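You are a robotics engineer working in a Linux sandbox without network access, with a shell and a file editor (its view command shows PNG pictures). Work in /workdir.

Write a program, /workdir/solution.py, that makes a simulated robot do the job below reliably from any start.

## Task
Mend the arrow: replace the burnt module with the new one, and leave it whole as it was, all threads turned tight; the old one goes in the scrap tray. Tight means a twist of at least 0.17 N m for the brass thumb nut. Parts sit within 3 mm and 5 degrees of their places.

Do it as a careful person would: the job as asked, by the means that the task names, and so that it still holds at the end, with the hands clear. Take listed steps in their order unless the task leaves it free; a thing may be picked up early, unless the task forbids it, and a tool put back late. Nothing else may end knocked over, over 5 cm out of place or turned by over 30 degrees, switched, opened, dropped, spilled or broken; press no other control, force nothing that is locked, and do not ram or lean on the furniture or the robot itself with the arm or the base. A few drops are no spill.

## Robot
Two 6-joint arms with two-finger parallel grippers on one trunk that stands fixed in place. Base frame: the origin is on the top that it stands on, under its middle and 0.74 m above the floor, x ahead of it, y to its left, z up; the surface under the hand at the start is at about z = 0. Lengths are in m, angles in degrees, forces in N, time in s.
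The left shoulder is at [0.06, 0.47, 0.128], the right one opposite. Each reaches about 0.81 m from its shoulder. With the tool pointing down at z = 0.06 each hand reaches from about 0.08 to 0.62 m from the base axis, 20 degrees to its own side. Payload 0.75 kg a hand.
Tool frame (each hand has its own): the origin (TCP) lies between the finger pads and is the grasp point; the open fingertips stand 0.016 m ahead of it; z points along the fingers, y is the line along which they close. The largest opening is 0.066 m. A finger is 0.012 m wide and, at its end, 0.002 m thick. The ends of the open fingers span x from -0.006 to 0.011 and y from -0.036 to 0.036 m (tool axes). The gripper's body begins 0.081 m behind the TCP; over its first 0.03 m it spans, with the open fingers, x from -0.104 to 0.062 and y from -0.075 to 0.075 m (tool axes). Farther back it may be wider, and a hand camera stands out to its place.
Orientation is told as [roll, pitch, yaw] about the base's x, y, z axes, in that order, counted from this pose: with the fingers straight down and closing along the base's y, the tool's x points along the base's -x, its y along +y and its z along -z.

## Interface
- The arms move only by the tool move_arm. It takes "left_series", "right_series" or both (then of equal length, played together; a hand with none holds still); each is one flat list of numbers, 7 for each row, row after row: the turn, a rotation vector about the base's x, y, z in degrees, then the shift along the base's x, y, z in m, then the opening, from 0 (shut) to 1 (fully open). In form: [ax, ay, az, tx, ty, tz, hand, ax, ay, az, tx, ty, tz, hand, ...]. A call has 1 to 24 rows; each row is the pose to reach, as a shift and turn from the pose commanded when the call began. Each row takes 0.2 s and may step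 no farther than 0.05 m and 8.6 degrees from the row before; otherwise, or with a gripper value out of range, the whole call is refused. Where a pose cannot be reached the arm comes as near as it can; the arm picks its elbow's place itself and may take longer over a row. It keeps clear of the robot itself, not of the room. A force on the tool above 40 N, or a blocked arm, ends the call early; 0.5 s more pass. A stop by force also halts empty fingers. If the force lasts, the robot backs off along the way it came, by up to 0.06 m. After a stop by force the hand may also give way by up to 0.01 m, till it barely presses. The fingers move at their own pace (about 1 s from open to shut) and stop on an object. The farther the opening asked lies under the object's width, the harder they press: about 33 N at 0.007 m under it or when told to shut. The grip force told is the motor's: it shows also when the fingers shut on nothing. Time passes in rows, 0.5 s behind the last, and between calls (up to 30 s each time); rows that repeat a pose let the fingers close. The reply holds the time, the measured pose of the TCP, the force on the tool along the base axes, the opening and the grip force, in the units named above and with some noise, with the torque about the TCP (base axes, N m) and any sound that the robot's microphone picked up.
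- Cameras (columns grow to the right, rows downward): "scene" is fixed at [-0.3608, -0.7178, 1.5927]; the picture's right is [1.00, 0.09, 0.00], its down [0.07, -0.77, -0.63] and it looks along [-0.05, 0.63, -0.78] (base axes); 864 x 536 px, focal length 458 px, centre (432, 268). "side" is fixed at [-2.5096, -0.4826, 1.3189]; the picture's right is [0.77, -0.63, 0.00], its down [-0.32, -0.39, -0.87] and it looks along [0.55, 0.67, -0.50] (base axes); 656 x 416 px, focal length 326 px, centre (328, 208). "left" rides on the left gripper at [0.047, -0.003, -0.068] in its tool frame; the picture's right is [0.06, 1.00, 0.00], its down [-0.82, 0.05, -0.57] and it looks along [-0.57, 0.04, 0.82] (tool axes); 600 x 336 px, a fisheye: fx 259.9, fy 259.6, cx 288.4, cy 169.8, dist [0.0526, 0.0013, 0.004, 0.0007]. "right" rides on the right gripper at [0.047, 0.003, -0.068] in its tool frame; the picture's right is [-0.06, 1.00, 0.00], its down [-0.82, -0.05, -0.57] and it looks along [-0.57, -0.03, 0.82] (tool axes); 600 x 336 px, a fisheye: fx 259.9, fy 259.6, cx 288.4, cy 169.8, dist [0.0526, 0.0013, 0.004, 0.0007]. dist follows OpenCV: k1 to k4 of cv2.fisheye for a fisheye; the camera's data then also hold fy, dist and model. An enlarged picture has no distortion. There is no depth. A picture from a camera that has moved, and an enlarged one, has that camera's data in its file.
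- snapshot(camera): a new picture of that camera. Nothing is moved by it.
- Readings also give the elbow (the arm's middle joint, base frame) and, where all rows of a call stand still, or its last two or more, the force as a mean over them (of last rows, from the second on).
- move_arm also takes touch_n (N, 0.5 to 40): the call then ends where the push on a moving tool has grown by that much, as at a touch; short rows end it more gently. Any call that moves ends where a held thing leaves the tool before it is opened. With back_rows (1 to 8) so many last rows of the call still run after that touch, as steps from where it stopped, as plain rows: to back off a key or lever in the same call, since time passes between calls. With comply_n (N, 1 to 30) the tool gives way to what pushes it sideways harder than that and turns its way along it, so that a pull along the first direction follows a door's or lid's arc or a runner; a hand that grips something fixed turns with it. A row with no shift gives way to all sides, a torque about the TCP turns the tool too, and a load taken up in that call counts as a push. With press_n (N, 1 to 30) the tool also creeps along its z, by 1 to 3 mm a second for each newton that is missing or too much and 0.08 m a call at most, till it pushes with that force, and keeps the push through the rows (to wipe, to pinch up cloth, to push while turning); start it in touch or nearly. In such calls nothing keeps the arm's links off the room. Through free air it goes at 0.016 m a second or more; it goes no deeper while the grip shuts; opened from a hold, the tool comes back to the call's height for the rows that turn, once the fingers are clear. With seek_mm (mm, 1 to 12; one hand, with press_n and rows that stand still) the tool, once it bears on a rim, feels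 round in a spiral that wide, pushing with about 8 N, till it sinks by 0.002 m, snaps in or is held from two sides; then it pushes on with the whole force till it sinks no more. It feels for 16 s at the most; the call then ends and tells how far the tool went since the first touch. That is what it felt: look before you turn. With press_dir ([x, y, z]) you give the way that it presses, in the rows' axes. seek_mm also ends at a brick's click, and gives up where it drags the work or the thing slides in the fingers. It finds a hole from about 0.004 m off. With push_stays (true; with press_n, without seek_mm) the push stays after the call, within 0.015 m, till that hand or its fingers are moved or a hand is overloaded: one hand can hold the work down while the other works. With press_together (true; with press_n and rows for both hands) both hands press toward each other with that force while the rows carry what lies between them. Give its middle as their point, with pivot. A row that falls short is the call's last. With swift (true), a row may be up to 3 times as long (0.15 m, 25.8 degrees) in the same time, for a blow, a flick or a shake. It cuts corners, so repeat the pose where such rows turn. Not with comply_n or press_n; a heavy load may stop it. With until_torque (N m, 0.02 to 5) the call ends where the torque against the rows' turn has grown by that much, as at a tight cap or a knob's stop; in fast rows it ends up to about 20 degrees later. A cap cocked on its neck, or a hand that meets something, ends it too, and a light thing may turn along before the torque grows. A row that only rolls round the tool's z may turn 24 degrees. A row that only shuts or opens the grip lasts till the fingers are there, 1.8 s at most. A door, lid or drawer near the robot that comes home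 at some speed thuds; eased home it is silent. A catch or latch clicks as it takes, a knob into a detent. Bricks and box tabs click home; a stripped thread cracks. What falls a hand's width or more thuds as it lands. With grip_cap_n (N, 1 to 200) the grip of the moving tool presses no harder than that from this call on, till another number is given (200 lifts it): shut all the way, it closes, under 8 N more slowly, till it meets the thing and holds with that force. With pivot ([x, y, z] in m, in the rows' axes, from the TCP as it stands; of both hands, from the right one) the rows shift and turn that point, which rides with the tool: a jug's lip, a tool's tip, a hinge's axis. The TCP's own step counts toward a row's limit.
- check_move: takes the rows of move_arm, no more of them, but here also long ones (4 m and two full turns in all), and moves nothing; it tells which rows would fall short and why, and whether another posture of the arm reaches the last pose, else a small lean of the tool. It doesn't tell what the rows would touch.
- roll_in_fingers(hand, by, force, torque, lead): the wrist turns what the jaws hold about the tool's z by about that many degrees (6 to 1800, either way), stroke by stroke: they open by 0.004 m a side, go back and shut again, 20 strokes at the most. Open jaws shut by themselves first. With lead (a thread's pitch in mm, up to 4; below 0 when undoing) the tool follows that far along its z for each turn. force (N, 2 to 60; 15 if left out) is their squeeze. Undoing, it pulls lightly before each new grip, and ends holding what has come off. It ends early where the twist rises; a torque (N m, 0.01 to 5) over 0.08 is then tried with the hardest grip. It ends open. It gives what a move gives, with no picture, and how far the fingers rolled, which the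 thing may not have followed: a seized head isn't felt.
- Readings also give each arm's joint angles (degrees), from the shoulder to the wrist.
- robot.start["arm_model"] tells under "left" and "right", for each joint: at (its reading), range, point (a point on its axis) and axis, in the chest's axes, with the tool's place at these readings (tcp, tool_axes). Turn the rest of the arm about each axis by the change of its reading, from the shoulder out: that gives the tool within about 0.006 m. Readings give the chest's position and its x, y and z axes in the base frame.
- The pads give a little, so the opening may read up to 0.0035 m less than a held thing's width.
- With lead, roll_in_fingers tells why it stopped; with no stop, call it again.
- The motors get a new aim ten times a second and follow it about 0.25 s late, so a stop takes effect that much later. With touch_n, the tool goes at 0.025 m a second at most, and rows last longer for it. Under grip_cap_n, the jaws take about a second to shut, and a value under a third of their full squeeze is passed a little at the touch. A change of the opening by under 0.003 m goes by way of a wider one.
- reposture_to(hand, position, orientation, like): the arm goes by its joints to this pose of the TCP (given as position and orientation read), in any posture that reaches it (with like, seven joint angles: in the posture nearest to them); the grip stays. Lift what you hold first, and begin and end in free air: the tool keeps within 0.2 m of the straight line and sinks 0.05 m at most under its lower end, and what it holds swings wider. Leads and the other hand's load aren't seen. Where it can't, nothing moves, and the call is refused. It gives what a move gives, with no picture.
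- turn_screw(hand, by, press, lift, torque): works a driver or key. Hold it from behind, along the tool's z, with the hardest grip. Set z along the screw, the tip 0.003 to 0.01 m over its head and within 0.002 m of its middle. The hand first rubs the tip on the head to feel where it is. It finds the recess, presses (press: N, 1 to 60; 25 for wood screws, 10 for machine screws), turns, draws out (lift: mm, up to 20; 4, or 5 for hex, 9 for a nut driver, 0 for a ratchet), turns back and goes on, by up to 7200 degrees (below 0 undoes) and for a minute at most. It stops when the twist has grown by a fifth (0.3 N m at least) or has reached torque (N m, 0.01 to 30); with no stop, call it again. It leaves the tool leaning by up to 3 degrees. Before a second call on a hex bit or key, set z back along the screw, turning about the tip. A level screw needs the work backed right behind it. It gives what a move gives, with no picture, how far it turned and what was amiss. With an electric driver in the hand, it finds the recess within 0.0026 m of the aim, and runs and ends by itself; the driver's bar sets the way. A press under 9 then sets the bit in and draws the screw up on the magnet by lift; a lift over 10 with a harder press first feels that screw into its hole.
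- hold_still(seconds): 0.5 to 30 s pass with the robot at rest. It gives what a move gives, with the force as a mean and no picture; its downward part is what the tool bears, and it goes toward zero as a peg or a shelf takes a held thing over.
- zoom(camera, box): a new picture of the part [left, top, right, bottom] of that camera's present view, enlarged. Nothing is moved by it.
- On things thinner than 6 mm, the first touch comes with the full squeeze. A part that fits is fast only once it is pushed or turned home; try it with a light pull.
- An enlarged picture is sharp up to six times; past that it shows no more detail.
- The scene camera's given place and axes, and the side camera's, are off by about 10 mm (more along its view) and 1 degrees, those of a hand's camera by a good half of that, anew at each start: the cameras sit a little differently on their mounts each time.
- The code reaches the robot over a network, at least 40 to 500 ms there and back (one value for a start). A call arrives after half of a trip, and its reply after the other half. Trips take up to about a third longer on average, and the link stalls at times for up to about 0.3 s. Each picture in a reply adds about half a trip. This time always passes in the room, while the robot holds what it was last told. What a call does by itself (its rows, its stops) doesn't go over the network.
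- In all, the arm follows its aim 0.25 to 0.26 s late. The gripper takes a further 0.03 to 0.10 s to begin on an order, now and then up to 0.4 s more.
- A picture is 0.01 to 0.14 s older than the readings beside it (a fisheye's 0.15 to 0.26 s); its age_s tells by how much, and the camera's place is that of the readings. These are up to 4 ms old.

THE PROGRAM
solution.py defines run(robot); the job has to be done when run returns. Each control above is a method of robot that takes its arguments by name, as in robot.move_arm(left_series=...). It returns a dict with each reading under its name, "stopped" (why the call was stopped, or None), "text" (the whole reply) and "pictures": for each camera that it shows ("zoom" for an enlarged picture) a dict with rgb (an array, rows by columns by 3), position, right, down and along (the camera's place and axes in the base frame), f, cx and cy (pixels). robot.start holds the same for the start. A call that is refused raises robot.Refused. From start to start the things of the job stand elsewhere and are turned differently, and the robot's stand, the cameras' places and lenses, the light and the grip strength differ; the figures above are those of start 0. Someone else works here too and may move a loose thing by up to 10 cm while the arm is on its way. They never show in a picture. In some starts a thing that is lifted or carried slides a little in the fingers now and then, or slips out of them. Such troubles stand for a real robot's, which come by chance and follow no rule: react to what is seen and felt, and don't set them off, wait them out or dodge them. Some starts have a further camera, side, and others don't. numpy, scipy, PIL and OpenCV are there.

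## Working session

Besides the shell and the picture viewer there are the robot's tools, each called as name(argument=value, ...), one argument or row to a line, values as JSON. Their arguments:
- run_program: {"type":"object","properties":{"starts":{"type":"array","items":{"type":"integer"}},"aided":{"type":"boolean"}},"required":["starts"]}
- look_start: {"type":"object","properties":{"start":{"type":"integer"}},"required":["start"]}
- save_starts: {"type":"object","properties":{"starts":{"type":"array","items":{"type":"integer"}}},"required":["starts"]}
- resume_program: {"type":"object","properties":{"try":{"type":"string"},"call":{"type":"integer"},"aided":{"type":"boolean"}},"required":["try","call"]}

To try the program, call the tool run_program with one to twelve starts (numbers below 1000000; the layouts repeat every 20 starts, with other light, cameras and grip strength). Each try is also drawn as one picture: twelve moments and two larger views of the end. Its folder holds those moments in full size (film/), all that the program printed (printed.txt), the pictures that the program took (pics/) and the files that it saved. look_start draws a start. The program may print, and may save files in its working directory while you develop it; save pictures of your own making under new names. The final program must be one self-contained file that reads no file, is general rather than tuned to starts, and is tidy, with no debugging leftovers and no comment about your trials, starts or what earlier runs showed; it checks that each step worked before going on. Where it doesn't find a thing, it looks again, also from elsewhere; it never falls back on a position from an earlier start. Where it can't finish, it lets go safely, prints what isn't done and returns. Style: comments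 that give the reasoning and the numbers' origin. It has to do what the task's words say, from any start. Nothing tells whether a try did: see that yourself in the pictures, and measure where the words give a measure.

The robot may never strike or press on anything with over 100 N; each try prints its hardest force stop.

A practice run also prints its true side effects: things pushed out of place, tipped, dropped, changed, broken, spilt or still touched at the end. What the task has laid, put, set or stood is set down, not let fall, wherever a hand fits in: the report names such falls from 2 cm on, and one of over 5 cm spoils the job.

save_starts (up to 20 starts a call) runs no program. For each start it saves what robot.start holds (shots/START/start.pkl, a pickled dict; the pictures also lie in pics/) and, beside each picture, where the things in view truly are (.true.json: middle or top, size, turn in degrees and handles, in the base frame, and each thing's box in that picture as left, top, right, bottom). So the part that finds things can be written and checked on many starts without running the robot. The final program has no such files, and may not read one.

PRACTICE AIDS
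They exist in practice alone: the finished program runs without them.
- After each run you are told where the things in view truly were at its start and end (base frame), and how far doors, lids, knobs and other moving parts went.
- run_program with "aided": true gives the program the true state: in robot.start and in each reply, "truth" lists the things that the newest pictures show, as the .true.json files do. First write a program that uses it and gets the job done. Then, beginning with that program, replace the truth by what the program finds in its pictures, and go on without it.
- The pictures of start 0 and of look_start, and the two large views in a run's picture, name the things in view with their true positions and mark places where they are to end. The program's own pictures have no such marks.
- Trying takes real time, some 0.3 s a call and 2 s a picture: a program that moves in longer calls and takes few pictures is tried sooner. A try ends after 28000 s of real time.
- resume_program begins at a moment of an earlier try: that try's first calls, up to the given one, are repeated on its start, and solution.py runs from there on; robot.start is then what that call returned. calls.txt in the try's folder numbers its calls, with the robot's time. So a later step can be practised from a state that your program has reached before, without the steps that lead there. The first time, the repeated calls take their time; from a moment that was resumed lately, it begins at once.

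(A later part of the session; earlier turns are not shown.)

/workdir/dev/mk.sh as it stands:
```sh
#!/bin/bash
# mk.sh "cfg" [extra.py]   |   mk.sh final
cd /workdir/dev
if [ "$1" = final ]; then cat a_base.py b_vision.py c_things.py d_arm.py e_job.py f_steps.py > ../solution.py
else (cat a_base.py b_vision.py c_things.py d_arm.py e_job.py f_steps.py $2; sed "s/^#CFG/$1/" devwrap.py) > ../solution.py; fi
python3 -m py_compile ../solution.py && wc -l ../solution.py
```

```bash
cd /workdir/dev && cat f_steps.py
```

```text
# ---------------------------------------------------------------- the job

LEANS = (0, 15, -15, 30, -30, 40, -40)      # of a grasp, about the line along which the fingers close
TURN = 2 * np.pi
TIGHT = 0.17                                # N m, as the task gives it
SURELY_TIGHT = TIGHT + 0.1                  # a torque reading scatters by about 0.035 N m
BEARING = 0.15                              # a twist that a nut which runs freely does not reach


class Job(Bench):
    """The handling of the parts, and the steps of the job. The left hand does all the work on the sign."""

    def __init__(self, robot):
        super().__init__(robot)
        self.tried = []     # the poses from which a hand has gone to grip something

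    # ------------------------------------------------------------ handling

    def staleness(self, pose):
        """A cost for gripping from a pose yet again. One mishap may be chance; after two, the view may be at fault."""
        return 5 * MM * max(0, sum(apart(pose, earlier) < 20 * MM for earlier in self.tried) - 1)

    def free_places(self, thing, near, arm):
        """Points on the bare bench with room for a thing and the fingers round it. The first are
        near a given point, within an arm's easy reach, and not where the right hand holds the sign."""
        gaps = cv2.distanceTransform(self.bare.astype(np.uint8), cv2.DIST_L2, 5)[::10, ::10].ravel() * CELL
        points = np.pad(MAP[::10, ::10].reshape(-1, 2), ((0, 0), (0, 1)))
        leaflet, mast = np.interp(points[:, 1], MAP_Y, self.back) - points[:, 0], np.hypot(*points.T[:2]) - 0.1
        clear = np.min([gaps, distance(points, self.boxes(thing)), leaflet, mast], axis=0)
        needed = max(norm(thing.size[:2]) / 2 + 15 * MM, 45 * MM)       # the open fingers stand out by 36 mm
        reach = np.linalg.norm(points - arm.shoulder * [1, 1, 0], axis=1)
        # From 0.24 to 0.52 m off its shoulder, a hand can point down and still turn and lean freely.
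        cost = np.linalg.norm(points - near * [1, 1, 0], axis=1) + 3 * np.maximum(abs(reach - 0.38) - 0.14, 0)
        cost += 8 * np.maximum(needed - clear, 0)
        if self.burnt.seat is not None:
            cost += 2 * np.maximum(0.12 - np.linalg.norm(points - apply(self.board.pose, [0.19, 0, 0]), axis=1), 0)
        chosen = []
        for i in np.argsort(cost):
            if len(chosen) < 10 and clear[i] > needed - 12 * MM and all(norm(points[i] - p) > 0.035 for p in chosen):
                chosen.append(points[i])
        return chosen

    def parking(self, thing, near, arm, turn=np.eye(4)):
        """Poses for a thing on the bare bench, tipped by `turn` from the way it lies now."""
        lying = turn @ frame(self.laid_flat(thing, thing.pose)[:3, :3])
        points = box_points(lying, thing.size)
        lying = shift(*-points.mean(0)[:2], -points[:, 2].min()) @ lying
        return [shift(*point) @ spin(z=yaw * DEG) @ lying for point in self.free_places(thing, near, arm)
                for yaw in (0, 45, -45, 90, -90, 135, -135, 180)]

    def access(self, arm, pose, opening, boxes):
        """The comfort of a grasp for an arm that has to come to it from above."""
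        return -1.0 if arm.posture(shift(z=50 * MM) @ pose) is None else self.comfort(arm, pose, opening, boxes)

    def best_place(self, arm, grasp, width, places, boxes, limit=1.0):
        """The score and the place at which an arm is most at ease with that grasp; early ones are preferred."""
        best, choice = 0.0, None
        for rank, place in enumerate(places):
            cost = rank * 0.1 * MM
            if min(limit, AMPLE) - cost <= best:
                break
            if (score := min(limit, self.access(arm, place @ grasp, width + SPREAD, boxes)) - cost) > best:
                best, choice = score, place
        return best, choice

    def plan(self, thing, places, arms, leans, cramped=False):
        """The arm, grasp, width and opening that serve best to take a thing to one of these places, or None.
        In a cramped spot the fingers open by just 4 mm a side, and an awkward grasp is not held against it."""
        boxes, best, choice = self.boxes(thing), 3 * MM, None
        for arm, (grasp, width, cost) in product(arms, thing.grasps(leans)):
            cost += self.staleness(thing.pose @ grasp)
            opening, cost = (width + 8 * MM, cost / 5) if cramped else (width + SPREAD, cost)
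            if AMPLE - cost > best and (limit := self.access(arm, thing.pose @ grasp, opening, boxes)) - cost > best:
                score = self.best_place(arm, grasp, width, places, boxes, limit)[0] - cost
                if score > best:
                    best, choice = score, (arm, grasp, width, opening)
        return choice

    def approach(self, arm, thing, grasp, opening):
        """Bring the open fingers round a thing, looking again at each stage: someone may move it."""
        planned, top = thing.pose, thing.top
        over = ((box_points(np.eye(4), thing.size) - (grasp @ TIPS)[:3, 3]) @ top).max() + 12 * MM
        self.travel(arm, planned @ shift(*top * (over + 8 * MM)) @ grasp, opening)
        for stage, height in enumerate((over, 0.0, 0.0)):
            # Once the fingers are round it, too little may show; then the grip tells if it is there.
            if not self.see(arm.look(), thing) and stage < 2 or apart(thing.pose, planned) > 20 * MM:
                raise Moved(f'the {thing.name} was moved')
            goal = thing.pose @ shift(*top * height) @ grasp
            if abs(goal[2, 3] - arm.pose[2, 3]) > 4 * MM:
                arm.move(goal, 3 * MM)
            arm.settle(goal, *((2 * MM, 3 * MM) if height else (0.8 * MM, 1.5 * MM)))

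    def grip(self, arm, thing, width):
        """Shut the fingers, and check by their opening that they have the thing."""
        before = arm.opening
        arm.set_grip(0, thing.squeeze)
        if not -4 * MM < (found := arm.opening) - width < 2 * MM:       # the pads give by up to 3.5 mm
            arm.set_grip(before)
            thing.seat = None       # so that it is looked for by its own looks
            raise Trouble(f'the fingers shut to {found / MM:.0f} mm on the {thing.name}')
        aside = apply(inverse(arm.pose), thing.middle)[1]       # shutting has brought it midway between the pads
        arm.load, arm.held, arm.width = thing, shift(y=-aside) @ inverse(arm.pose) @ thing.pose, width

    def pick(self, thing, arm, grasp, width, opening):
        """Grip a loose thing, lift it, and measure how it hangs in the fingers."""
        self.tried.append(thing.pose @ grasp)
        self.withdraw(arm.other)
        self.approach(arm, thing, grasp, opening)
        self.grip(arm, thing, width)
        on_sign, thing.seat = thing is self.hood and thing.pose[2, 3] > 6 * MM, None
        arm.rise(47 * MM if on_sign else 20 * MM, 3 * MM)       # the hood has to clear the stud
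        self.see_load(arm.look())
        return arm

    def put_down(self, arm, places):
        """Set the load down at one of these places, and rise clear of it."""
        thing = arm.load
        place = self.best_place(arm, inverse(arm.held), arm.width, places, self.boxes(thing))[1]
        if place is None:
            raise Trouble(f'the {arm.side} hand reaches no place for the {thing.name}')
        self.travel(arm, shift(z=30 * MM) @ place @ inverse(arm.held))
        self.lower_onto(arm, place)

    def lower_onto(self, arm, place):
        """Lower the load until it bears, let go and rise. Tells if it is then seen to lie there."""
        thing = arm.load
        self.see_load(arm.look())
        goal = place @ inverse(arm.held)
        arm.move(shift(z=6 * MM) @ goal)
        arm.set_down(arm.pose[2, 3] - goal[2, 3])
        arm.let_go()
        thing.pose = self.laid_flat(thing, thing.pose)
        arm.rise(max(thing.size) if not thing.upright else 35 * MM)
        return self.see(arm.look(), thing)

    def ways(self, thing, places, arms, leans):
        """Ways to get a thing nearer to its places, the best first: (places, arms, leans, if it is then there).
        If it lies the wrong way up, or out of those arms' reach, either hand sets it down in a better way."""
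        near = self.tray.middle if thing is self.burnt else thing.middle
        if thing.upright or thing is self.burnt:
            yield places(), arms, leans, True
        else:       # tipped by 72 degrees, about as far as the hand has room to lean, it falls onto the next face
            axes = self.laid_flat(thing, thing.pose)[:3, :3].T
            for axis in (axes[1], -axes[1]) if axes[2, 2] < -0.5 else (np.cross(axes[2], [0, 0, 1]),):
                yield self.parking(thing, near, arms[0], spin(*72 * DEG * axis)), self.arms, LEANS, False
        yield self.parking(thing, near, arms[0]), self.arms, LEANS, False

    def take(self, thing, places, arms, leans):
        """Get a thing, from wherever it is, into a hand that can put it at one of the places."""
        for _ in range(7):      # enough to tip a thing over twice and to pass it from hand to hand
            if thing.seat is None or not self.see(self.left.look(), thing):
                self.find(thing)
            on_board = apply(inverse(self.board.pose), thing.middle)
            if thing is self.nut and norm(on_board[:2] - Board.NUT[:2, 3]) < 4 * MM:
                return self.unscrew()
            if isinstance(thing, Module) and norm(on_board - apply(Board.SOCKET, [0, 0, Module.size[2] / 2])) < 4 * MM:
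                return self.pull_out(thing)
            for cramped, (goals, hands, angles, there) in product((False, True), self.ways(thing, places, arms, leans)):
                if choice := self.plan(thing, goals, hands, angles, cramped):
                    break
            else:
                break
            arm = self.pick(thing, *choice)
            if there:
                return arm
            self.put_down(arm, goals)
        raise Trouble(f'the {thing.name} cannot be gripped where it lies')

    def bring(self, thing, places, put, arms, leans=LEANS, repair=None):
        """Take a thing and have `put` set it in its place and check it there. After a slip, a thing that was moved
        or a check that failed, `repair` sees to what else may have suffered, and the thing is taken again."""
        def action(attempt):
            if attempt and repair:
                repair()
            holder = next((arm for arm in self.arms if arm.load is thing), None)
            if holder and (holder not in arms or attempt % 2 == 0):     # a fresh grasp may do better
                self.put_down(holder, self.parking(thing, thing.middle, arms[0]))
                holder = None
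            return put(holder or self.take(thing, places, arms, leans))

        return self.persist(action, 15)

    def park(self, thing):
        """Take a part off the sign and lay it on the bench near by."""
        def places():
            return self.parking(thing, apply(self.board.pose, Board.HOOD[:3, 3]), self.left)

        self.bring(thing, places, lambda arm: self.put_down(arm, places()), self.arms)

    def over_seat(self, arm, seat):
        """How far the load is from its seat, along and about the board's axes, or None if they do not show.
        Both are measured in the same picture, so the arm's errors drop out."""
        view = arm.look()
        if self.see_load(view) and self.see(view, self.board):
            return gap(inverse(self.board.pose) @ arm.pose @ arm.held, seat)
        return None

    def align(self, arm, seat, height, within):
        """Hold the load that high over its seat. Returns the height at which it came to rest."""
        for _ in range(6):
            over = self.over_seat(arm, seat)
            if over is None:
                arm.rise(20 * MM)
                self.find(self.board, [arm])
                raise Moved(f'the {arm.load.name} and its seat do not show as they did')
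            miss = over - [0, 0, height, 0, 0, 0]
            if norm(miss[:2]) < within and abs(miss[2]) < 2.6 * MM and norm(miss[3:]) < 1.6 * DEG:
                break
            goal = self.board.pose @ shift(z=height) @ seat @ inverse(arm.held)
            if norm(miss[:3]) > 5 * MM:
                arm.move(goal, 3 * MM)
            arm.settle(goal, 0.75 * within, 2 * MM, arm.held)
        return over[2]

    def lower_into(self, arm, seat, clear, first_touch):
        """Bring the load over its seat, `clear` above it, and down; it may touch from `first_touch` on."""
        self.travel(arm, self.board.pose @ shift(z=clear) @ seat @ inverse(arm.held))
        self.align(arm, seat, clear, 2 * MM)
        # A blocked arm gives way outward as well as upward, so the rest of the way is left to a straight push.
        arm.set_down(self.align(arm, seat, first_touch + 4 * MM, 0.8 * MM), overshoots=(2,))
        for _ in range(2):
            arm.press(6)

    def off_seat(self, view, thing, seat, freedom):
        """How far a part is from its seat, along and about the board's axes; None if it does not show there."""
        if not self.see(view, self.board):
            return None
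        view.doubt = np.zeros(6)
        fit = self.fit(view, thing, self.board.pose @ seat, self.board.pose @ seat, freedom)
        return gap(inverse(self.board.pose) @ fit.pose, seat) if fit.likely else None

    def seated(self, view, thing, seat):
        """If a part shows on its seat. The task allows 3 mm and 5 degrees; on a guide rib a corner stands 3 mm high."""
        off = self.off_seat(view, thing, seat, amounts(1, 1, 2, 2, 2, 2))
        return (off is not None and norm(off[:2]) < 2.5 * MM and abs(off[5]) < 4 * DEG
                and off[2] + abs(off[3:5]) @ thing.size[1::-1] / 2 < 2 * MM)

    def leave_seated(self, arm, seat):
        """Let go of the load, rise, and see that it sits on its seat."""
        thing = arm.load
        arm.let_go()
        arm.rise(32 * MM, 4 * MM)
        if not self.seated(arm.look(), thing, seat):
            raise Trouble(f'the {thing.name} does not sit on its seat')
        thing.seat, thing.pose = seat, self.board.pose @ seat

    def hood_sits(self):
        """If the hood is still between its ribs. Glare can spoil a picture, so it gets three looks. They are taken
        from so high up that the board is measured without the hood."""
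        self.find(self.board, [self.left])
        for turn in (0, 120, 240):
            yaws = yaw_of(self.left.pose @ DOWN) + (turn + np.array([0, 30, -30, 60, -60, 180])) * DEG
            view = self.look_from_above((self.board.pose @ Board.HOOD)[:3, 3], 0.12, [self.left], yaws)
            if view and self.seated(view, self.hood, Board.HOOD):
                return True
        return False

    # ------------------------------------------------------------ the nut

    def nut_grasp(self, angle):
        """The left hand's grasp of the nut on the stud, in the board's frame, with the last joint at that angle."""
        arm, grasp = self.left, Board.NUT @ shift(z=5 * MM) @ DOWN @ inverse(TIPS)     # the tips clear the hood by 5 mm
< truncated lines 265-303 >
...t.seat = (shift(*off[:3]) if perched else shift(z=off[2])) @ nut.seat
        self.record(self.board, self.board.pose)
        risen = nut.seat[:3, 3] - Board.NUT[:3, 3]
        arm.settle(self.board.pose @ shift(*risen) @ self.nut_grasp(arm.q[5]))
        self.grip(arm, nut, Nut.size[0])
        return Nut.THREAD + Nut.PITCH if perched else risen[2]

    def unscrew(self):
        """Turn the nut off the stud, stroke by stroke, and end with it in the left hand."""
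        arm, nut = self.left, self.nut
        risen = np.clip((inverse(self.board.pose @ Board.NUT) @ nut.pose)[2, 3], 0, Nut.THREAD)
        nut.seat = shift(z=risen) @ Board.NUT
        self.find(nut, [arm])
        start, end = self.stroke()
        self.approach(arm, nut, inverse(Board.NUT) @ self.nut_grasp(start), Nut.size[0] + SPREAD)
        for count in range(int(12 * TURN / abs(end - start))):      # twice the turns that the thread has
            height = self.regrip_nut(start, undoing=True)
            if height < 0.3 * MM or not count:      # pressed down, the loose sign stays put while the nut breaks free
                arm.press(5)
                arm.roll(np.sign(end - start) * 40 * DEG, 4 * DEG)
                arm.ease()
            arm.roll(end - arm.q[5])
            # A nut that has come free drops back by a pitch at each turn, so the last turns are counted.
            risen = height if height < Nut.THREAD - 1.7 * MM else max(risen, height)
            risen += Nut.PITCH * abs(end - start) / TURN
            if risen > Nut.THREAD + 0.6 * MM:
                arm.ease()
                held = arm.pose
                arm.rise(7 * MM, 2 * MM)
                over = self.over_seat(arm, Board.NUT)
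                if over is not None and over[2] > Nut.THREAD + 1.5 * MM:        # the sign has stayed behind
                    nut.seat = None
                    arm.rise(8 * MM, 2 * MM)
                    return arm
                arm.move(held, 2 * MM)
        raise Trouble('the thumb nut does not come off the stud')

    def screw_down(self, start, end):
        """Run the nut down the stud and tighten it. Returns the greatest twist."""
        arm, way, span = self.left, np.sign(end - start), abs(end - start)
        running, pulls = [arm.torque[2]], []
        for _ in range(int(12 * TURN / span) + 4):
            height = self.regrip_nut(start)
            easy = min(span, (height - 0.7 * MM) / Nut.PITCH * TURN)       # heights are good to about 0.3 mm
            if easy > 0 and not pulls:
                if arm.roll(way * easy, until_torque=BEARING):
                    if height - abs(arm.q[5] - start) / TURN * Nut.PITCH > 1.6 * MM:
                        raise Trouble('the thumb nut binds before it is down')
                    pulls.append(BEARING)
                    continue
                running.append(arm.torque[2])
            # Once the nut bears, the twist builds up within 20 degrees. Then the pads slip, and walk off
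            # the nut if the stroke goes on; so it ends after 50 degrees, or when the hand starts to stray.
            twists, centred = [], arm.pose
            while way * (end - arm.q[5]) > 10 * DEG and len(twists) < 5 and max(twists, default=0) < SURELY_TIGHT:
                if len(twists) == (0 if pulls else 1):
                    arm.press(5)
                    centred = arm.pose
                arm.roll(way * 10 * DEG, 4 * DEG)
                twist = arm.torque[2] - np.median(running)      # the joint's own friction shows in the reading
                if twists or pulls or twist > 0.1:
                    twists.append(twist)
                if len(twists) > 1 and norm(gap(arm.pose, centred)[:2]) > 2.5 * MM:
                    break
            if max(twists, default=0) > BEARING:
                pulls.append(max(twists))
            if len(pulls) > 3 or len(pulls) > 1 and max(pulls) > SURELY_TIGHT:
                return max(pulls)
        raise Trouble('the thumb nut does not come tight')

    # ------------------------------------------------------------ the steps

    def undo_nut(self):
        self.park(self.nut)

    def lift_hood(self):
        self.park(self.hood)

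    def tray_places(self):
        """Poses for the burnt module in the middle of the tray, those that need least turning first."""
        lying = frame(self.laid_flat(self.burnt, self.burnt.pose)[:3, :3])
        points = box_points(lying, Module.size)
        middle = shift(*self.tray.middle[:2] - points.mean(0)[:2], Tray.FLOOR - points[:, 2].min())
        return [middle @ shift(*points.mean(0)[:2]) @ spin(z=yaw * DEG) @ shift(*-points.mean(0)[:2]) @ lying
                for yaw in sorted(range(-180, 180, 20), key=abs)]

    def plan_pull(self, module):
        """A grasp of the module in the socket for the left hand, and a pose in which the shut right hand presses on the
        board's end beside it, both in the board's frame. The hands lean apart to make room for each other."""
        board, boxes, least, holds = self.board.pose, self.boxes(module), 4 * MM, []
        for y, heading, yaw in product((-0.03, -0.05, 0.0, 0.05), (-45, 0, 45), range(0, 360, 45)):
            # The tips, whose middle is 3.5 mm off the tool's axis, go between the guide rib and the board's edge.
            tips = leaning([0.112, y, Board.size[2]], heading * DEG, 35 * DEG, (heading + yaw) * DEG)
            hold = tips @ inverse(TIPS @ shift(3.5 * MM))
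            ease = self.comfort(self.right, board @ shift(z=9 * MM) @ hold, 0, boxes + module.boxes())
            if ease > least:
                holds.append((ease, hold))
        best, choice = -np.inf, None
        for grasp, width, _ in module.grasps((30, -30, 20, -20)):
            poses = [shift(z=height) @ module.pose @ grasp for height in (0, 30 * MM)]
            ease = min(self.comfort(self.left, pose, width + SPREAD, boxes) for pose in poses)
            if width > Module.size[0] or ease <= max(least, best):
                continue
            if module is self.burnt and self.best_place(self.left, grasp, width, self.tray_places(), boxes)[1] is None:
                ease -= 8 * MM
            for limit, hold in holds:
                cost = self.staleness(poses[0]) + self.staleness(board @ hold)
                if min(ease, limit) > max(least, best + cost):
                    other = gripper_boxes(board @ hold, 0)
                    score = min(ease, limit, *(self.room(pose, width + SPREAD, other, gain=2) for pose in poses))
                    if score > max(least, best + cost):
                        best, choice = score - cost, (grasp, hold)
        if choice is None:
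            raise Trouble('the two hands have no room beside each other on the sign')
        return choice

    def pull_out(self, module):
        """The socket holds a module harder than the sign weighs, so the right hand holds the sign down."""
        left, right = self.arms
        turned = abs(yaw_of(inverse(self.board.pose) @ module.pose)) > np.pi / 2
        module.seat = Board.SOCKET @ spin(z=np.pi * turned)
        self.record(self.board, self.board.pose)
        grasp, hold = self.plan_pull(module)
        self.tried += [module.pose @ grasp, self.board.pose @ hold]
        self.withdraw(left)
        self.travel(right, self.board.pose @ shift(z=45 * MM) @ hold, 0)
        try:
            for height in (20 * MM, 10 * MM):
                if not self.see(right.look(), self.board):
                    raise Moved('the sign was moved')
                right.move(self.board.pose @ shift(z=height) @ hold)
                right.settle(self.board.pose @ shift(z=height) @ hold, 1.5 * MM, 3 * MM)
            # A corner of the leaning tip touches first. The push is twice the pull that frees a module.
            right.set_down(right.pose[2, 3] - (self.board.pose @ hold)[2, 3] - 4 * MM)
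            right.press(13)
            right.pressing = True
            self.approach(left, module, grasp, Module.size[0] + SPREAD)
            self.grip(left, module, Module.size[0])
            seated = left.pose[2, 3]
            for force in range(2, 21, 2):
                left.press(-force)
                if left.pose[2, 3] - seated > 6 * MM:       # the socket is 5 mm deep
                    break
            else:
                raise Trouble(f'the {module.name} stays in the socket')
            module.seat = None
            left.ease()
            left.rise(seated + 22 * MM - left.pose[2, 3], 3 * MM)
            self.see_load(left.look())
        except Trouble:
            left.ease()
            raise
        finally:
            right.ease()
            right.move(shift(z=10 * MM) @ right.pose @ shift(z=-25 * MM))
            self.withdraw(right)
        return left

    def scrap_module(self):
        """Pull the burnt module and lay it in the tray; by way of the bench, if only the other hand gets there."""
        def put(arm):
            place = self.best_place(arm, inverse(arm.held), arm.width, self.tray_places(), self.boxes(self.burnt))[1]
            if place is None:
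                self.put_down(arm, self.parking(self.burnt, self.tray.middle, arm.other))
                return put(self.take(self.burnt, self.tray_places, self.arms, LEANS))
            self.travel(arm, shift(z=45 * MM) @ place @ inverse(arm.held))
            planned = self.tray.pose
            if not self.see(arm.look(), self.tray):
                self.find(self.tray)
            if apart(self.tray.pose, planned) > 12 * MM:
                raise Moved('the scrap tray was moved')
            if not self.lower_onto(arm, place):
                self.find(self.burnt)
            if not self.in_tray(self.burnt.pose):
                raise Trouble('the burnt module is not in the scrap tray')

        self.bring(self.burnt, self.tray_places, put, self.arms)

    def latched(self):
        """The socket's catch snaps as it takes a module, and pops as it lets go."""
        heard = ' '.join(self.sounds)
        return heard.rfind('snap') > heard.rfind('pop')

    def fit_module(self):
        """Press the new module into the socket, with its print the same way round as the old one's."""
        def put(arm):
            self.sounds.clear()
            self.lower_into(arm, Board.SOCKET, 20 * MM, 5 * MM)     # the socket's frame is 5 mm high
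            for force in (10, 16):
                if not self.latched():
                    arm.press(force)
            if not self.latched() and (over := self.over_seat(arm, Board.SOCKET)) is not None and over[2] > 1.8 * MM:
                raise Trouble("the new module stands on the socket's rim")
            self.leave_seated(arm, Board.SOCKET)
            if not self.latched():      # it is then taken out again, with a fresh grasp
                raise Trouble('the new module has not snapped home')

        self.bring(self.new, lambda: [self.board.pose @ Board.SOCKET], put, [self.left])

    def fit_hood(self):
        """Lower the hood over the stud, and between its guide ribs."""
        def put(arm):
            # The stud stands 35 mm over the board, and 7 mm of it go through the hood's hole.
            self.lower_into(arm, Board.HOOD, 47 * MM, 7 * MM)
            if (over := self.over_seat(arm, Board.HOOD)) is not None and over[2] > 2.5 * MM:
                raise Trouble('the hood has not gone all the way down')
            self.leave_seated(arm, Board.HOOD)

        self.bring(self.hood, lambda: [self.board.pose @ Board.HOOD], put, [self.left])

    def fit_nut(self):
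        """Set the nut on the stud's end, start the thread with one stroke, then run it down and tighten it."""
        free = shift(z=Nut.THREAD) @ Board.NUT

        def put(arm):
            end, start = self.stroke()
            self.lower_into(arm, free @ spin(z=yaw_of(self.nut_grasp(start) @ arm.held)), 16 * MM, 1 * MM)
            if norm(arm.held[:2, 3]) > 3 * MM or norm(arm.held[:2, 2]) > 6 * DEG:
                raise Trouble('the thumb nut has slid off the axis of the hand')
            if arm.roll(end - arm.q[5], until_torque=BEARING):
                arm.roll(start - arm.q[5])
                raise Trouble('the thumb nut is cocked on the stud')
            over = self.over_seat(arm, free)
            if over is not None and (norm(over[:2]) > 2.5 * MM or over[2] > 0.3 * MM):
                raise Trouble("the thumb nut stands on the stud's end")
            self.nut.seat = shift(z=-abs(end - start) / TURN * Nut.PITCH) @ free
            twist = self.screw_down(start, end)
            self.leave_seated(arm, Board.NUT)
            if not self.hood_sits():
                raise Trouble('the hood is askew under the thumb nut')
            return twist

        def repair():       # a nut that catches on the stud can jolt the sign, and with it the loose hood
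            if self.hood.seat is None or not self.hood_sits():
                self.hood.seat = None
                self.park(self.nut)
                self.fit_hood()

        def places():
            return [self.board.pose @ free @ spin(z=yaw * DEG) for yaw in range(0, 360, 45)]

        twist = self.bring(self.nut, places, put, [self.left], (0,), repair)
        if twist < TIGHT:
            raise Trouble(f'the fingers slip on the thumb nut at a twist of {twist:.2f} N m')

    def clear_hands(self):
        self.persist(lambda _: [self.withdraw(arm) for arm in self.arms], 3)

    def give_up(self):
        """Set down whatever the hands hold, and take them away."""
        with suppress(Trouble):
            self.recover()
        for arm in self.arms:
            with suppress(Trouble):
                if arm.load:
                    self.put_down(arm, self.parking(arm.load, arm.load.middle, arm))
            with suppress(Trouble):
                if arm.load:        # with no free place in reach, it goes down where it is
                    lying = self.laid_flat(arm.load, arm.load.pose)
                    arm.set_down(arm.load.middle[2] - apply(lying, [0, 0, arm.load.size[2] / 2])[2])
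                    arm.let_go()
                    arm.rise(40 * MM)
                self.withdraw(arm)


STEPS = [(Job.survey, 'finding the things'),
         (Job.undo_nut, 'taking off the thumb nut'),
         (Job.lift_hood, 'taking off the hood'),
         (Job.scrap_module, 'putting the burnt module in the scrap tray'),
         (Job.fit_module, 'fitting the new module'),
         (Job.fit_hood, 'putting the hood back'),
         (Job.fit_nut, 'tightening the thumb nut'),
         (Job.clear_hands, 'clearing the hands')]


def run(robot):
    job = Job(robot)
    for done, (step, _) in enumerate(STEPS):
        try:
            step(job)
        except Trouble as trouble:
            job.give_up()
            print(f'Stopped: {trouble}. Not done:', '; '.join(words for _, words in STEPS[done:]) + '.')
            return
    print('The arrow is mended.')
```

```bash
cd /workdir/dev && ./mk.sh ""
```

```text
2136 ../solution.py
```

run_program(
  starts=[900,902,903,905,906,909,911,912,913,916,917,918],
)

```text
start 900: the program ran to its end; ended at 797 s after 433 calls; force stops 0; side effects: none; picture: runs/058_start900/film.png
truly, at the start (base frame, m): arrow sign board middle [0.179, 0.191, 0.024], turned -132.0 degrees; grey hood middle [0.129, 0.135, 0.026], turned -132.0 degrees; new module middle [0.17, -0.061, 0.01], turned 155.0 degrees; brass thumb nut middle [0.11, 0.152, 0.047], turned -132.0 degrees; scrap tray top [0.339, -0.049, 0.004], turned 135.0 degrees; scrap tray middle [0.339, -0.049, 0.012], turned 135.0 degrees; arrow sign leaflet middle [0.557, 0.044, 0.133], turned -93.0 degrees; yellow neon reel middle [0.545, 0.405, 0.018], turned -138.0 degrees; blue neon vee middle [0.294, -0.315, 0.008], turned -86.0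 degrees; long blue neon stroke middle [0.195, -0.315, 0.008], turned -93.0 degrees; orange neon curl middle [0.391, -0.34, 0.008], turned -98.0 degrees
truly, at the end (base frame, m): arrow sign board middle [0.175, 0.194, 0.024], turned -135.0 degrees; grey hood middle [0.123, 0.141, 0.026], turned -135.0 degrees; new module middle [0.133, 0.13, 0.022], turned -135.0 degrees; brass thumb nut middle [0.105, 0.159, 0.047], turned -168.0 degrees; burnt module middle [0.339, -0.052, 0.014], turned 167.0 degrees; scrap tray top [0.339, -0.049, 0.004], turned 135.0 degrees; marked clear plate middle [0.27, -0.53, 0.005], turned -90.0 degrees; blue neon vee middle [0.294, -0.315, 0.008], turned -86.0 degrees; long blue neon stroke middle [0.195, -0.315, 0.008], turned -93.0 degrees; orange neon curl middle [0.391, -0.34, 0.008], turned -98.0 degrees; orange neon arc middle [0.225, 0.714, 0.008], turned 180.0 degrees; gel glue bottle middle [0.385, -0.725, 0.061], turned -90.0 degrees; cocktail sign leaflet middle [0.569, -0.53, 0.133], turned -90.0 degrees; yellow neon reel middle [0.545, 0.405, 0.018], turned -138.0 degrees; white neon leg middle [0.273, 0.83, 0.008], turned -93.0 degrees; orange neon reel middle [0.575, 0.69, 0.018], turned -138.0 degrees
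The arrow is mended.

start 902: the program ran to its end; ended at 886 s after 472 calls; force stops 0; side effects: none; picture: runs/058_start902/film.png
truly, at the start (base frame, m): arrow sign board middle [0.275, 0.147, 0.024], turned -102.0 degrees; grey hood middle [0.259, 0.074, 0.026], turned -102.0 degrees; new module middle [0.257, -0.024, 0.01], turned -171.0 degrees; brass thumb nut middle [0.235, 0.079, 0.047], turned -102.0 degrees; scrap tray top [0.345, -0.115, 0.004], turned -90.0 degrees; scrap tray middle [0.345, -0.115, 0.012], turned -90.0 degrees; arrow sign leaflet middle [0.538, 0.051, 0.133], turned -96.0 degrees; blue neon vee middle [0.295, -0.315, 0.008], turned -86.0 degrees; orange neon curl middle [0.392, -0.34, 0.008], turned -98.0 degrees; long blue neon stroke middle [0.195, -0.315, 0.008], turned -93.0 degrees; yellow neon reel middle [0.545, 0.405, 0.018], turned -138.0 degrees
truly, at the end (base frame, m): arrow sign board middle [0.268, 0.15, 0.024], turned -106.0 degrees; grey hood middle [0.248, 0.078, 0.026], turned -106.0 degrees; new module middle [0.262, 0.074, 0.022], turned -106.0 degrees; brass thumb nut middle [0.224, 0.085, 0.047], turned -31.0 degrees; burnt module middle [0.346, -0.114, 0.014], turned 56.0 degrees; scrap tray top [0.345, -0.115, 0.004], turned -90.0 degrees; marked clear plate middle [0.27, -0.53, 0.005], turned -90.0 degrees; blue neon vee middle [0.295, -0.315, 0.008], turned -86.0 degrees; long blue neon stroke middle [0.195, -0.315, 0.008], turned -93.0 degrees; orange neon curl middle [0.392, -0.34, 0.008], turned -98.0 degrees; orange neon arc middle [0.225, 0.714, 0.008], turned -180.0 degrees; cocktail sign leaflet middle [0.569, -0.53, 0.133], turned -90.0 degrees; gel glue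 bottle middle [0.385, -0.725, 0.061], turned -90.0 degrees; yellow neon reel middle [0.545, 0.405, 0.018], turned -138.0 degrees; scrap tray middle [0.345, -0.115, 0.012], turned -90.0 degrees; orange neon reel middle [0.575, 0.69, 0.018], turned -138.0 degrees
Trying again: the thumb nut slipped out of the fingers.
The arrow is mended.

start 903: the program ran to its end; ended at 1073 s after 519 calls; force stops 0; side effects: none; picture: runs/058_start903/film.png
truly, at the start (base frame, m): arrow sign board middle [0.318, 0.133, 0.024], turned -135.0 degrees; grey hood middle [0.266, 0.079, 0.026], turned -135.0 degrees; new module middle [0.174, -0.166, 0.01], turned -113.0 degrees; brass thumb nut middle [0.248, 0.097, 0.047], turned -135.0 degrees; scrap tray top [0.345, -0.115, 0.004], turned -90.0 degrees; scrap tray middle [0.345, -0.115, 0.012], turned -90.0 degrees; arrow sign leaflet middle [0.567, 0.019, 0.133], turned -91.0 degrees; blue neon vee middle [0.295, -0.315, 0.008], turned -86.0 degrees; orange neon curl middle [0.392, -0.34, 0.008], turned -98.0 degrees; long blue neon stroke middle [0.195, -0.315, 0.008], turned -93.0 degrees; yellow neon reel middle [0.545, 0.405, 0.018], turned -138.0 degrees
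truly, at the end (base frame, m): arrow sign board middle [0.317, 0.135, 0.024], turned -137.0 degrees; grey hood middle [0.262, 0.083, 0.026], turned -137.0 degrees; new module middle [0.272, 0.073, 0.022], turned -137.0 degrees; brass thumb nut middle [0.245, 0.102, 0.047], turned 58.0 degrees; burnt module middle [0.342, -0.118, 0.014], turned 45.0 degrees; scrap tray top [0.345, -0.115, 0.004], turned -90.0 degrees; marked clear plate middle [0.27, -0.53, 0.005], turned -90.0 degrees; blue neon vee middle [0.295, -0.315, 0.008], turned -86.0 degrees; long blue neon stroke middle [0.195, -0.315, 0.008], turned -93.0 degrees; orange neon curl middle [0.392, -0.34, 0.008], turned -98.0 degrees; cocktail sign leaflet middle [0.569, -0.53, 0.133], turned -90.0 degrees; gel glue bottle middle [0.385, -0.725, 0.061], turned -90.0 degrees; orange neon arc middle [0.225, 0.714, 0.008], turned -180.0 degrees; yellow neon reel middle [0.545, 0.405, 0.018], turned -138.0 degrees; scrap tray middle [0.345, -0.115, 0.012], turned -90.0 degrees; white neon leg middle [0.273, 0.83, 0.008], turned -93.0 degrees
Trying again: the new module stands on the socket's rim.
The arrow is mended.

start 905: the program ran to its end; ended at 888 s after 457 calls; force stops 0; side effects: none; picture: runs/058_start905/film.png
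truly, at the start (base frame, m): arrow sign board middle [0.232, 0.179, 0.024], turned -107.0 degrees; grey hood middle [0.21, 0.107, 0.026], turned -107.0 degrees; new module middle [0.264, 0.005, 0.01], turned -93.0 degrees; brass thumb nut middle [0.186, 0.114, 0.047], turned -107.0 degrees; scrap tray top [0.301, -0.12, 0.004], turned 154.0 degrees; scrap tray middle [0.301, -0.12, 0.012], turned 154.0 degrees; arrow sign leaflet middle [0.558, 0.016, 0.133], turned -92.0 degrees; blue neon vee middle [0.295, -0.315, 0.008], turned -86.0 degrees; long blue neon stroke middle [0.195, -0.315, 0.008], turned -93.0 degrees; orange neon curl middle [0.392, -0.34, 0.008], turned -98.0 degrees
truly, at the end (base frame, m): arrow sign board middle [0.231, 0.179, 0.024], turned -107.0 degrees; grey hood middle [0.209, 0.108, 0.026], turned -107.0 degrees; new module middle [0.223, 0.103, 0.022], turned -107.0 degrees; brass thumb nut middle [0.185, 0.115, 0.047], turned -161.0 degrees; burnt module middle [0.299, -0.122, 0.014], turned 173.0 degrees; scrap tray top [0.301, -0.12, 0.004], turned 154.0 degrees; marked clear plate middle [0.27, -0.53, 0.005], turned -90.0 degrees; blue neon vee middle [0.295, -0.315, 0.008], turned -86.0 degrees; long blue neon stroke middle [0.195, -0.315, 0.008], turned -93.0 degrees; orange neon curl middle [0.392, -0.34, 0.008], turned -98.0 degrees; orange neon arc middle [0.225, 0.714, 0.008], turned -180.0 degrees; cocktail sign leaflet middle [0.569, -0.53, 0.133], turned -90.0 degrees; yellow neon reel middle [0.545, 0.405, 0.018], turned -138.0 degrees; scrap tray middle [0.301, -0.12, 0.012], turned 154.0 degrees; white neon leg middle [0.273, 0.83, 0.008], turned -93.0 degrees; orange neon reel middle [0.575, 0.69, 0.018], turned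 -138.0 degrees
The arrow is mended.

start 906: the program ran to its end; ended at 937 s after 470 calls; force stops 0; side effects: none; picture: runs/058_start906/film.png
truly, at the start (base frame, m): arrow sign board middle [0.358, 0.123, 0.024], turned -82.0 degrees; grey hood middle [0.369, 0.048, 0.026], turned -82.0 degrees; new module middle [0.284, -0.113, 0.01], turned 69.0 degrees; brass thumb nut middle [0.344, 0.045, 0.047], turned -82.0 degrees; scrap tray top [0.395, -0.115, 0.004], turned -90.0 degrees; scrap tray middle [0.395, -0.115, 0.012], turned -90.0 degrees; blue neon vee middle [0.345, -0.315, 0.008], turned -86.0 degrees; long blue neon stroke middle [0.245, -0.315, 0.008], turned -93.0 degrees; arrow sign leaflet middle [0.59, 0.039, 0.133], turned -93.0 degrees; orange neon curl middle [0.442, -0.34, 0.008], turned -98.0 degrees; yellow neon reel middle [0.595, 0.405, 0.018], turned -138.0 degrees
truly, at the end (base frame, m): arrow sign board middle [0.35, 0.122, 0.024], turned -86.0 degrees; grey hood middle [0.354, 0.048, 0.026], turned -86.0 degrees; new module middle [0.37, 0.048, 0.022], turned -86.0 degrees; brass thumb nut middle [0.33, 0.046, 0.047], turned -128.0 degrees; burnt module middle [0.395, -0.116, 0.014], turned 56.0 degrees; scrap tray top [0.395, -0.115, 0.004], turned -90.0 degrees; marked clear plate middle [0.32, -0.53, 0.005], turned -90.0 degrees; long blue neon stroke middle [0.245, -0.315, 0.008], turned -93.0 degrees; blue neon vee middle [0.345, -0.315, 0.008], turned -86.0 degrees; orange neon curl middle [0.442, -0.34, 0.008], turned -98.0 degrees; orange neon arc middle [0.275, 0.715, 0.008], turned -180.0 degrees; cocktail sign leaflet middle [0.619, -0.53, 0.133], turned -90.0 degrees; yellow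 neon reel middle [0.595, 0.405, 0.018], turned -138.0 degrees; scrap tray middle [0.395, -0.115, 0.012], turned -90.0 degrees; white neon leg middle [0.323, 0.83, 0.008], turned -93.0 degrees
The arrow is mended.

start 909: the program ran to its end; ended at 1147 s after 556 calls; force stops 0; side effects: none; picture: runs/058_start909/film.png
truly, at the start (base frame, m): arrow sign board middle [0.188, 0.09, 0.024], turned -84.0 degrees; grey hood middle [0.196, 0.015, 0.026], turned -84.0 degrees; new module middle [0.286, -0.115, 0.01], turned -53.0 degrees; brass thumb nut middle [0.171, 0.012, 0.047], turned -84.0 degrees; scrap tray top [0.395, -0.065, 0.004], turned -90.0 degrees; arrow sign leaflet middle [0.557, 0.114, 0.133], turned -88.0 degrees; scrap tray middle [0.395, -0.065, 0.012], turned -90.0 degrees; blue neon vee middle [0.345, -0.265, 0.008], turned -86.0 degrees; long blue neon stroke middle [0.245, -0.265, 0.008], turned -93.0 degrees; orange neon curl middle [0.442, -0.29, 0.008], turned -98.0 degrees; marked clear plate middle [0.32, -0.48, 0.005], turned -90.0 degrees; yellow neon reel middle [0.595, 0.455, 0.018], turned -138.0 degrees
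truly, at the end (base frame, m): arrow sign board middle [0.185, 0.083, 0.024], turned -84.0 degrees; grey hood middle [0.193, 0.008, 0.026], turned -84.0 degrees; new module middle [0.207, 0.01, 0.022], turned -84.0 degrees; brass thumb nut middle [0.167, 0.006, 0.047], turned -164.0 degrees; burnt module middle [0.396, -0.067, 0.014], turned 77.0 degrees; scrap tray top [0.395, -0.065, 0.004], turned -90.0 degrees; marked clear plate middle [0.32, -0.48, 0.005], turned -90.0 degrees; long blue neon stroke middle [0.245, -0.265, 0.008], turned -93.0 degrees; blue neon vee middle [0.345, -0.265, 0.008], turned -86.0 degrees; gel glue bottle middle [0.435, -0.675, 0.061], turned -90.0 degrees; orange neon curl middle [0.442, -0.29, 0.008], turned -98.0 degrees; cocktail sign leaflet middle [0.619, -0.48, 0.133], turned -90.0 degrees; orange neon arc middle [0.275, 0.765, 0.008], turned -180.0 degrees; yellow neon reel middle [0.595, 0.455, 0.018], turned -138.0 degrees
Trying again: the hood was moved.
Trying again: the hood has not gone all the way down.
Trying again: the hood has not gone all the way down.
The arrow is mended.

start 911: the program ran to its end; ended at 925 s after 473 calls; force stops 0; side effects: none; picture: runs/058_start911/film.png
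truly, at the start (base frame, m): arrow sign board middle [0.313, 0.121, 0.024], turned -88.0 degrees; grey hood middle [0.315, 0.047, 0.026], turned -88.0 degrees; new module middle [0.39, -0.088, 0.01], turned -34.0 degrees; brass thumb nut middle [0.29, 0.046, 0.047], turned -88.0 degrees; scrap tray top [0.221, -0.164, 0.004], turned 69.0 degrees; scrap tray middle [0.221, -0.164, 0.012], turned 69.0 degrees; arrow sign leaflet middle [0.547, 0.015, 0.133], turned -87.0 degrees; yellow neon reel middle [0.545, 0.405, 0.018], turned -138.0 degrees; blue neon vee middle [0.294, -0.315, 0.008], turned -86.0 degrees; long blue neon stroke middle [0.195, -0.315, 0.008], turned -93.0 degrees; orange neon curl middle [0.391, -0.34, 0.008], turned -98.0 degrees
truly, at the end (base frame, m): arrow sign board middle [0.312, 0.119, 0.024], turned -88.0 degrees; grey hood middle [0.315, 0.044, 0.026], turned -88.0 degrees; new module middle [0.33, 0.045, 0.022], turned -88.0 degrees; brass thumb nut middle [0.29, 0.044, 0.047], turned 175.0 degrees; burnt module middle [0.225, -0.168, 0.014], turned 31.0 degrees; scrap tray top [0.221, -0.164, 0.004], turned 69.0 degrees; marked clear plate middle [0.27, -0.53, 0.005], turned -90.0 degrees; blue neon vee middle [0.294, -0.315, 0.008], turned -86.0 degrees; long blue neon stroke middle [0.195, -0.315, 0.008], turned -93.0 degrees; orange neon curl middle [0.391, -0.34, 0.008], turned -98.0 degrees; cocktail sign leaflet middle [0.569, -0.53, 0.133], turned -90.0 degrees; gel glue bottle middle [0.385, -0.725, 0.061], turned -90.0 degrees; orange neon arc middle [0.225, 0.714, 0.008], turned 180.0 degrees; yellow neon reel middle [0.545, 0.405, 0.018], turned -138.0 degrees; scrap tray middle [0.221, -0.164, 0.012], turned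 69.0 degrees; white neon leg middle [0.273, 0.83, 0.008], turned -93.0 degrees
The arrow is mended.

start 912: the program ran to its end; ended at 865 s after 441 calls; force stops 0; side effects: none; picture: runs/058_start912/film.png
truly, at the start (base frame, m): arrow sign board middle [0.192, 0.084, 0.024], turned -54.0 degrees; grey hood middle [0.236, 0.023, 0.026], turned -54.0 degrees; new module middle [0.297, -0.16, 0.01], turned -135.0 degrees; brass thumb nut middle [0.216, 0.008, 0.047], turned -54.0 degrees; scrap tray top [0.395, -0.065, 0.004], turned -90.0 degrees; blue neon vee middle [0.345, -0.265, 0.008], turned -86.0 degrees; long blue neon stroke middle [0.245, -0.265, 0.008], turned -93.0 degrees; scrap tray middle [0.395, -0.065, 0.012], turned -90.0 degrees; orange neon curl middle [0.442, -0.29, 0.008], turned -98.0 degrees; arrow sign leaflet middle [0.573, 0.088, 0.133], turned -87.0 degrees; marked clear plate middle [0.32, -0.48, 0.005], turned -90.0 degrees; cocktail sign leaflet middle [0.619, -0.48, 0.133], turned -90.0 degrees
truly, at the end (base frame, m): arrow sign board middle [0.185, 0.088, 0.024], turned -57.0 degrees; grey hood middle [0.226, 0.026, 0.026], turned -57.0 degrees; new module middle [0.239, 0.034, 0.022], turned -56.0 degrees; brass thumb nut middle [0.205, 0.012, 0.047], turned -146.0 degrees; burnt module middle [0.395, -0.067, 0.014], turned -94.0 degrees; scrap tray top [0.395, -0.065, 0.004], turned -90.0 degrees; marked clear plate middle [0.32, -0.48, 0.005], turned -90.0 degrees; long blue neon stroke middle [0.245, -0.265, 0.008], turned -93.0 degrees; blue neon vee middle [0.345, -0.265, 0.008], turned -86.0 degrees; orange neon curl middle [0.442, -0.29, 0.008], turned -98.0 degrees; gel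 glue bottle middle [0.435, -0.675, 0.061], turned -90.0 degrees; cocktail sign leaflet middle [0.619, -0.48, 0.133], turned -90.0 degrees; orange neon arc middle [0.275, 0.765, 0.008], turned -180.0 degrees; yellow neon reel middle [0.595, 0.455, 0.018], turned -138.0 degrees
The arrow is mended.

start 913: the program ran to its end; ended at 994 s after 501 calls; force stops 0; side effects: none; picture: runs/058_start913/film.png
truly, at the start (base frame, m): arrow sign board middle [0.178, 0.097, 0.024], turned -83.0 degrees; grey hood middle [0.187, 0.022, 0.026], turned -83.0 degrees; new module middle [0.212, -0.09, 0.01], turned -100.0 degrees; brass thumb nut middle [0.162, 0.019, 0.047], turned -83.0 degrees; scrap tray top [0.369, -0.019, 0.004], turned -95.0 degrees; scrap tray middle [0.369, -0.019, 0.012], turned -95.0 degrees; arrow sign leaflet middle [0.543, 0.035, 0.133], turned -93.0 degrees; blue neon vee middle [0.295, -0.315, 0.008], turned -86.0 degrees; orange neon curl middle [0.392, -0.34, 0.008], turned -98.0 degrees; long blue neon stroke middle [0.195, -0.315, 0.008], turned -93.0 degrees; yellow neon reel middle [0.545, 0.405, 0.018], turned -138.0 degrees
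truly, at the end (base frame, m): arrow sign board middle [0.178, 0.101, 0.024], turned -83.0 degrees; grey hood middle [0.187, 0.027, 0.026], turned -83.0 degrees; new module middle [0.202, 0.029, 0.022], turned -83.0 degrees; brass thumb nut middle [0.162, 0.024, 0.047], turned -163.0 degrees; burnt module middle [0.371, -0.02, 0.014], turned 77.0 degrees; scrap tray top [0.369, -0.019, 0.004], turned -95.0 degrees; marked clear plate middle [0.27, -0.53, 0.005], turned -90.0 degrees; blue neon vee middle [0.295, -0.315, 0.008], turned -86.0 degrees; long blue neon stroke middle [0.195, -0.315, 0.008], turned -93.0 degrees; orange neon curl middle [0.392, -0.34, 0.008], turned -98.0 degrees; orange neon arc middle [0.225, 0.714, 0.008], turned -180.0 degrees; gel glue bottle middle [0.385, -0.725, 0.061], turned -90.0 degrees; cocktail sign leaflet middle [0.569, -0.53, 0.133], turned -90.0 degrees; yellow neon reel middle [0.545, 0.405, 0.018], turned -138.0 degrees; white neon leg middle [0.273, 0.83, 0.008], turned -93.0 degrees
Trying again: the thumb nut stands on the stud's end.
The arrow is mended.

start 916: the program ran to its end; ended at 939 s after 444 calls; force stops 0; side effects: none; picture: runs/058_start916/film.png
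truly, at the start (base frame, m): arrow sign board middle [0.227, 0.157, 0.024], turned -63.0 degrees; grey hood middle [0.261, 0.09, 0.026], turned -63.0 degrees; new module middle [0.163, -0.119, 0.01], turned 80.0 degrees; brass thumb nut middle [0.239, 0.079, 0.047], turned -63.0 degrees; scrap tray top [0.276, -0.152, 0.004], turned 82.0 degrees; scrap tray middle [0.276, -0.152, 0.012], turned 82.0 degrees; arrow sign leaflet middle [0.571, -0.008, 0.133], turned -90.0 degrees; blue neon vee middle [0.295, -0.315, 0.008], turned -86.0 degrees; orange neon curl middle [0.392, -0.34, 0.008], turned -98.0 degrees; long blue neon stroke middle [0.195, -0.315, 0.008], turned -93.0 degrees; yellow neon reel middle [0.545, 0.405, 0.018], turned -138.0 degrees
truly, at the end (base frame, m): arrow sign board middle [0.224, 0.157, 0.024], turned -65.0 degrees; grey hood middle [0.256, 0.09, 0.026], turned -65.0 degrees; brass thumb nut middle [0.233, 0.079, 0.047], turned 116.0 degrees; burnt module middle [0.277, -0.154, 0.014], turned 38.0 degrees; scrap tray top [0.276, -0.152, 0.004], turned 82.0 degrees; marked clear plate middle [0.27, -0.53, 0.005], turned -90.0 degrees; blue neon vee middle [0.295, -0.315, 0.008], turned -86.0 degrees; long blue neon stroke middle [0.195, -0.315, 0.008], turned -93.0 degrees; orange neon curl middle [0.392, -0.34, 0.008], turned -98.0 degrees; orange neon arc middle [0.225, 0.714, 0.008], turned -180.0 degrees; cocktail sign leaflet middle [0.569, -0.53, 0.133], turned -90.0 degrees; yellow neon reel middle [0.545, 0.405, 0.018], turned -138.0 degrees; scrap tray middle [0.276, -0.152, 0.012], turned 82.0 degrees; white neon leg middle [0.273, 0.83, 0.008], turned -93.0 degrees
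The arrow is mended.

start 917: the program ran to its end; ended at 972 s after 471 calls; force stops 0; side effects: none; picture: runs/058_start917/film.png
truly, at the start (base frame, m): arrow sign board middle [0.382, 0.149, 0.024], turned -61.0 degrees; grey hood middle [0.418, 0.083, 0.026], turned -61.0 degrees; new module middle [0.162, 0.103, 0.01], turned 90.0 degrees; brass thumb nut middle [0.396, 0.071, 0.047], turned -61.0 degrees; scrap tray top [0.278, -0.088, 0.004], turned 125.0 degrees; scrap tray middle [0.278, -0.088, 0.012], turned 125.0 degrees; blue neon vee middle [0.345, -0.265, 0.008], turned -86.0 degrees; arrow sign leaflet middle [0.62, 0.114, 0.133], turned -91.0 degrees; long blue neon stroke middle [0.245, -0.265, 0.008], turned -93.0 degrees; orange neon curl middle [0.442, -0.29, 0.008], turned -98.0 degrees; yellow neon reel middle [0.595, 0.455, 0.018], turned -138.0 degrees
truly, at the end (base frame, m): arrow sign board middle [0.377, 0.145, 0.024], turned -63.0 degrees; grey hood middle [0.411, 0.078, 0.026], turned -63.0 degrees; brass thumb nut middle [0.388, 0.066, 0.047], turned 154.0 degrees; burnt module middle [0.271, -0.084, 0.014], turned -43.0 degrees; scrap tray top [0.278, -0.088, 0.004], turned 125.0 degrees; marked clear plate middle [0.32, -0.48, 0.005], turned -90.0 degrees; long blue neon stroke middle [0.245, -0.265, 0.008], turned -93.0 degrees; blue neon vee middle [0.345, -0.265, 0.008], turned -86.0 degrees; gel glue bottle middle [0.435, -0.675, 0.061], turned -90.0 degrees; orange neon curl middle [0.442, -0.29, 0.008], turned -98.0 degrees; orange neon arc middle [0.275, 0.765, 0.008], turned -180.0 degrees; cocktail sign leaflet middle [0.619, -0.48, 0.133], turned -90.0 degrees; yellow neon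 reel middle [0.595, 0.455, 0.018], turned -138.0 degrees; scrap tray middle [0.278, -0.088, 0.012], turned 125.0 degrees
The arrow is mended.

start 918: the program ran to its end; ended at 920 s after 465 calls; force stops 0; side effects: none; picture: runs/058_start918/film.png
truly, at the start (base frame, m): arrow sign board middle [0.131, 0.207, 0.024], turned -89.0 degrees; grey hood middle [0.133, 0.132, 0.026], turned -89.0 degrees; new module middle [0.309, 0.011, 0.01], turned -135.0 degrees; brass thumb nut middle [0.108, 0.132, 0.047], turned -89.0 degrees; scrap tray top [0.347, 0.204, 0.004], turned 118.0 degrees; gel glue bottle middle [0.385, -0.625, 0.061], turned -90.0 degrees; cocktail sign leaflet middle [0.569, -0.43, 0.133], turned -90.0 degrees; marked clear plate middle [0.27, -0.43, 0.005], turned -90.0 degrees; orange neon curl middle [0.391, -0.24, 0.008], turned -98.0 degrees; yellow neon reel middle [0.545, 0.505, 0.018], turned -138.0 degrees; blue neon vee middle [0.294, -0.215, 0.008], turned -86.0 degrees; scrap tray middle [0.347, 0.204, 0.012], turned 118.0 degrees; long blue neon stroke middle [0.195, -0.215, 0.008], turned -93.0 degrees; orange neon arc middle [0.225, 0.814, 0.008], turned 180.0 degrees; arrow sign leaflet middle [0.556, 0.103, 0.133], turned -94.0 degrees
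truly, at the end (base frame, m): arrow sign board middle [0.127, 0.208, 0.024], turned -90.0 degrees; grey hood middle [0.128, 0.133, 0.026], turned -90.0 degrees; new module middle [0.143, 0.133, 0.022], turned -90.0 degrees; brass thumb nut middle [0.103, 0.133, 0.047], turned -167.0 degrees; burnt module middle [0.35, 0.199, 0.014], turned -91.0 degrees; scrap tray top [0.347, 0.204, 0.004], turned 117.0 degrees; marked clear plate middle [0.27, -0.43, 0.005], turned -90.0 degrees; gel glue bottle middle [0.385, -0.625, 0.061], turned -90.0 degrees; blue neon vee middle [0.294, -0.215, 0.008], turned -86.0 degrees; long blue neon stroke middle [0.195, -0.215, 0.008], turned -93.0 degrees; orange neon curl middle [0.391, -0.24, 0.008], turned -98.0 degrees; cocktail sign leaflet middle [0.569, -0.43, 0.133], turned -90.0 degrees; scrap tray middle [0.347, 0.204, 0.012], turned 117.0 degrees; yellow neon reel middle [0.545, 0.505, 0.018], turned -138.0 degrees; orange neon arc middle [0.225, 0.814, 0.008], turned 180.0 degrees
Trying again: the new module was moved.
The arrow is mended.
```

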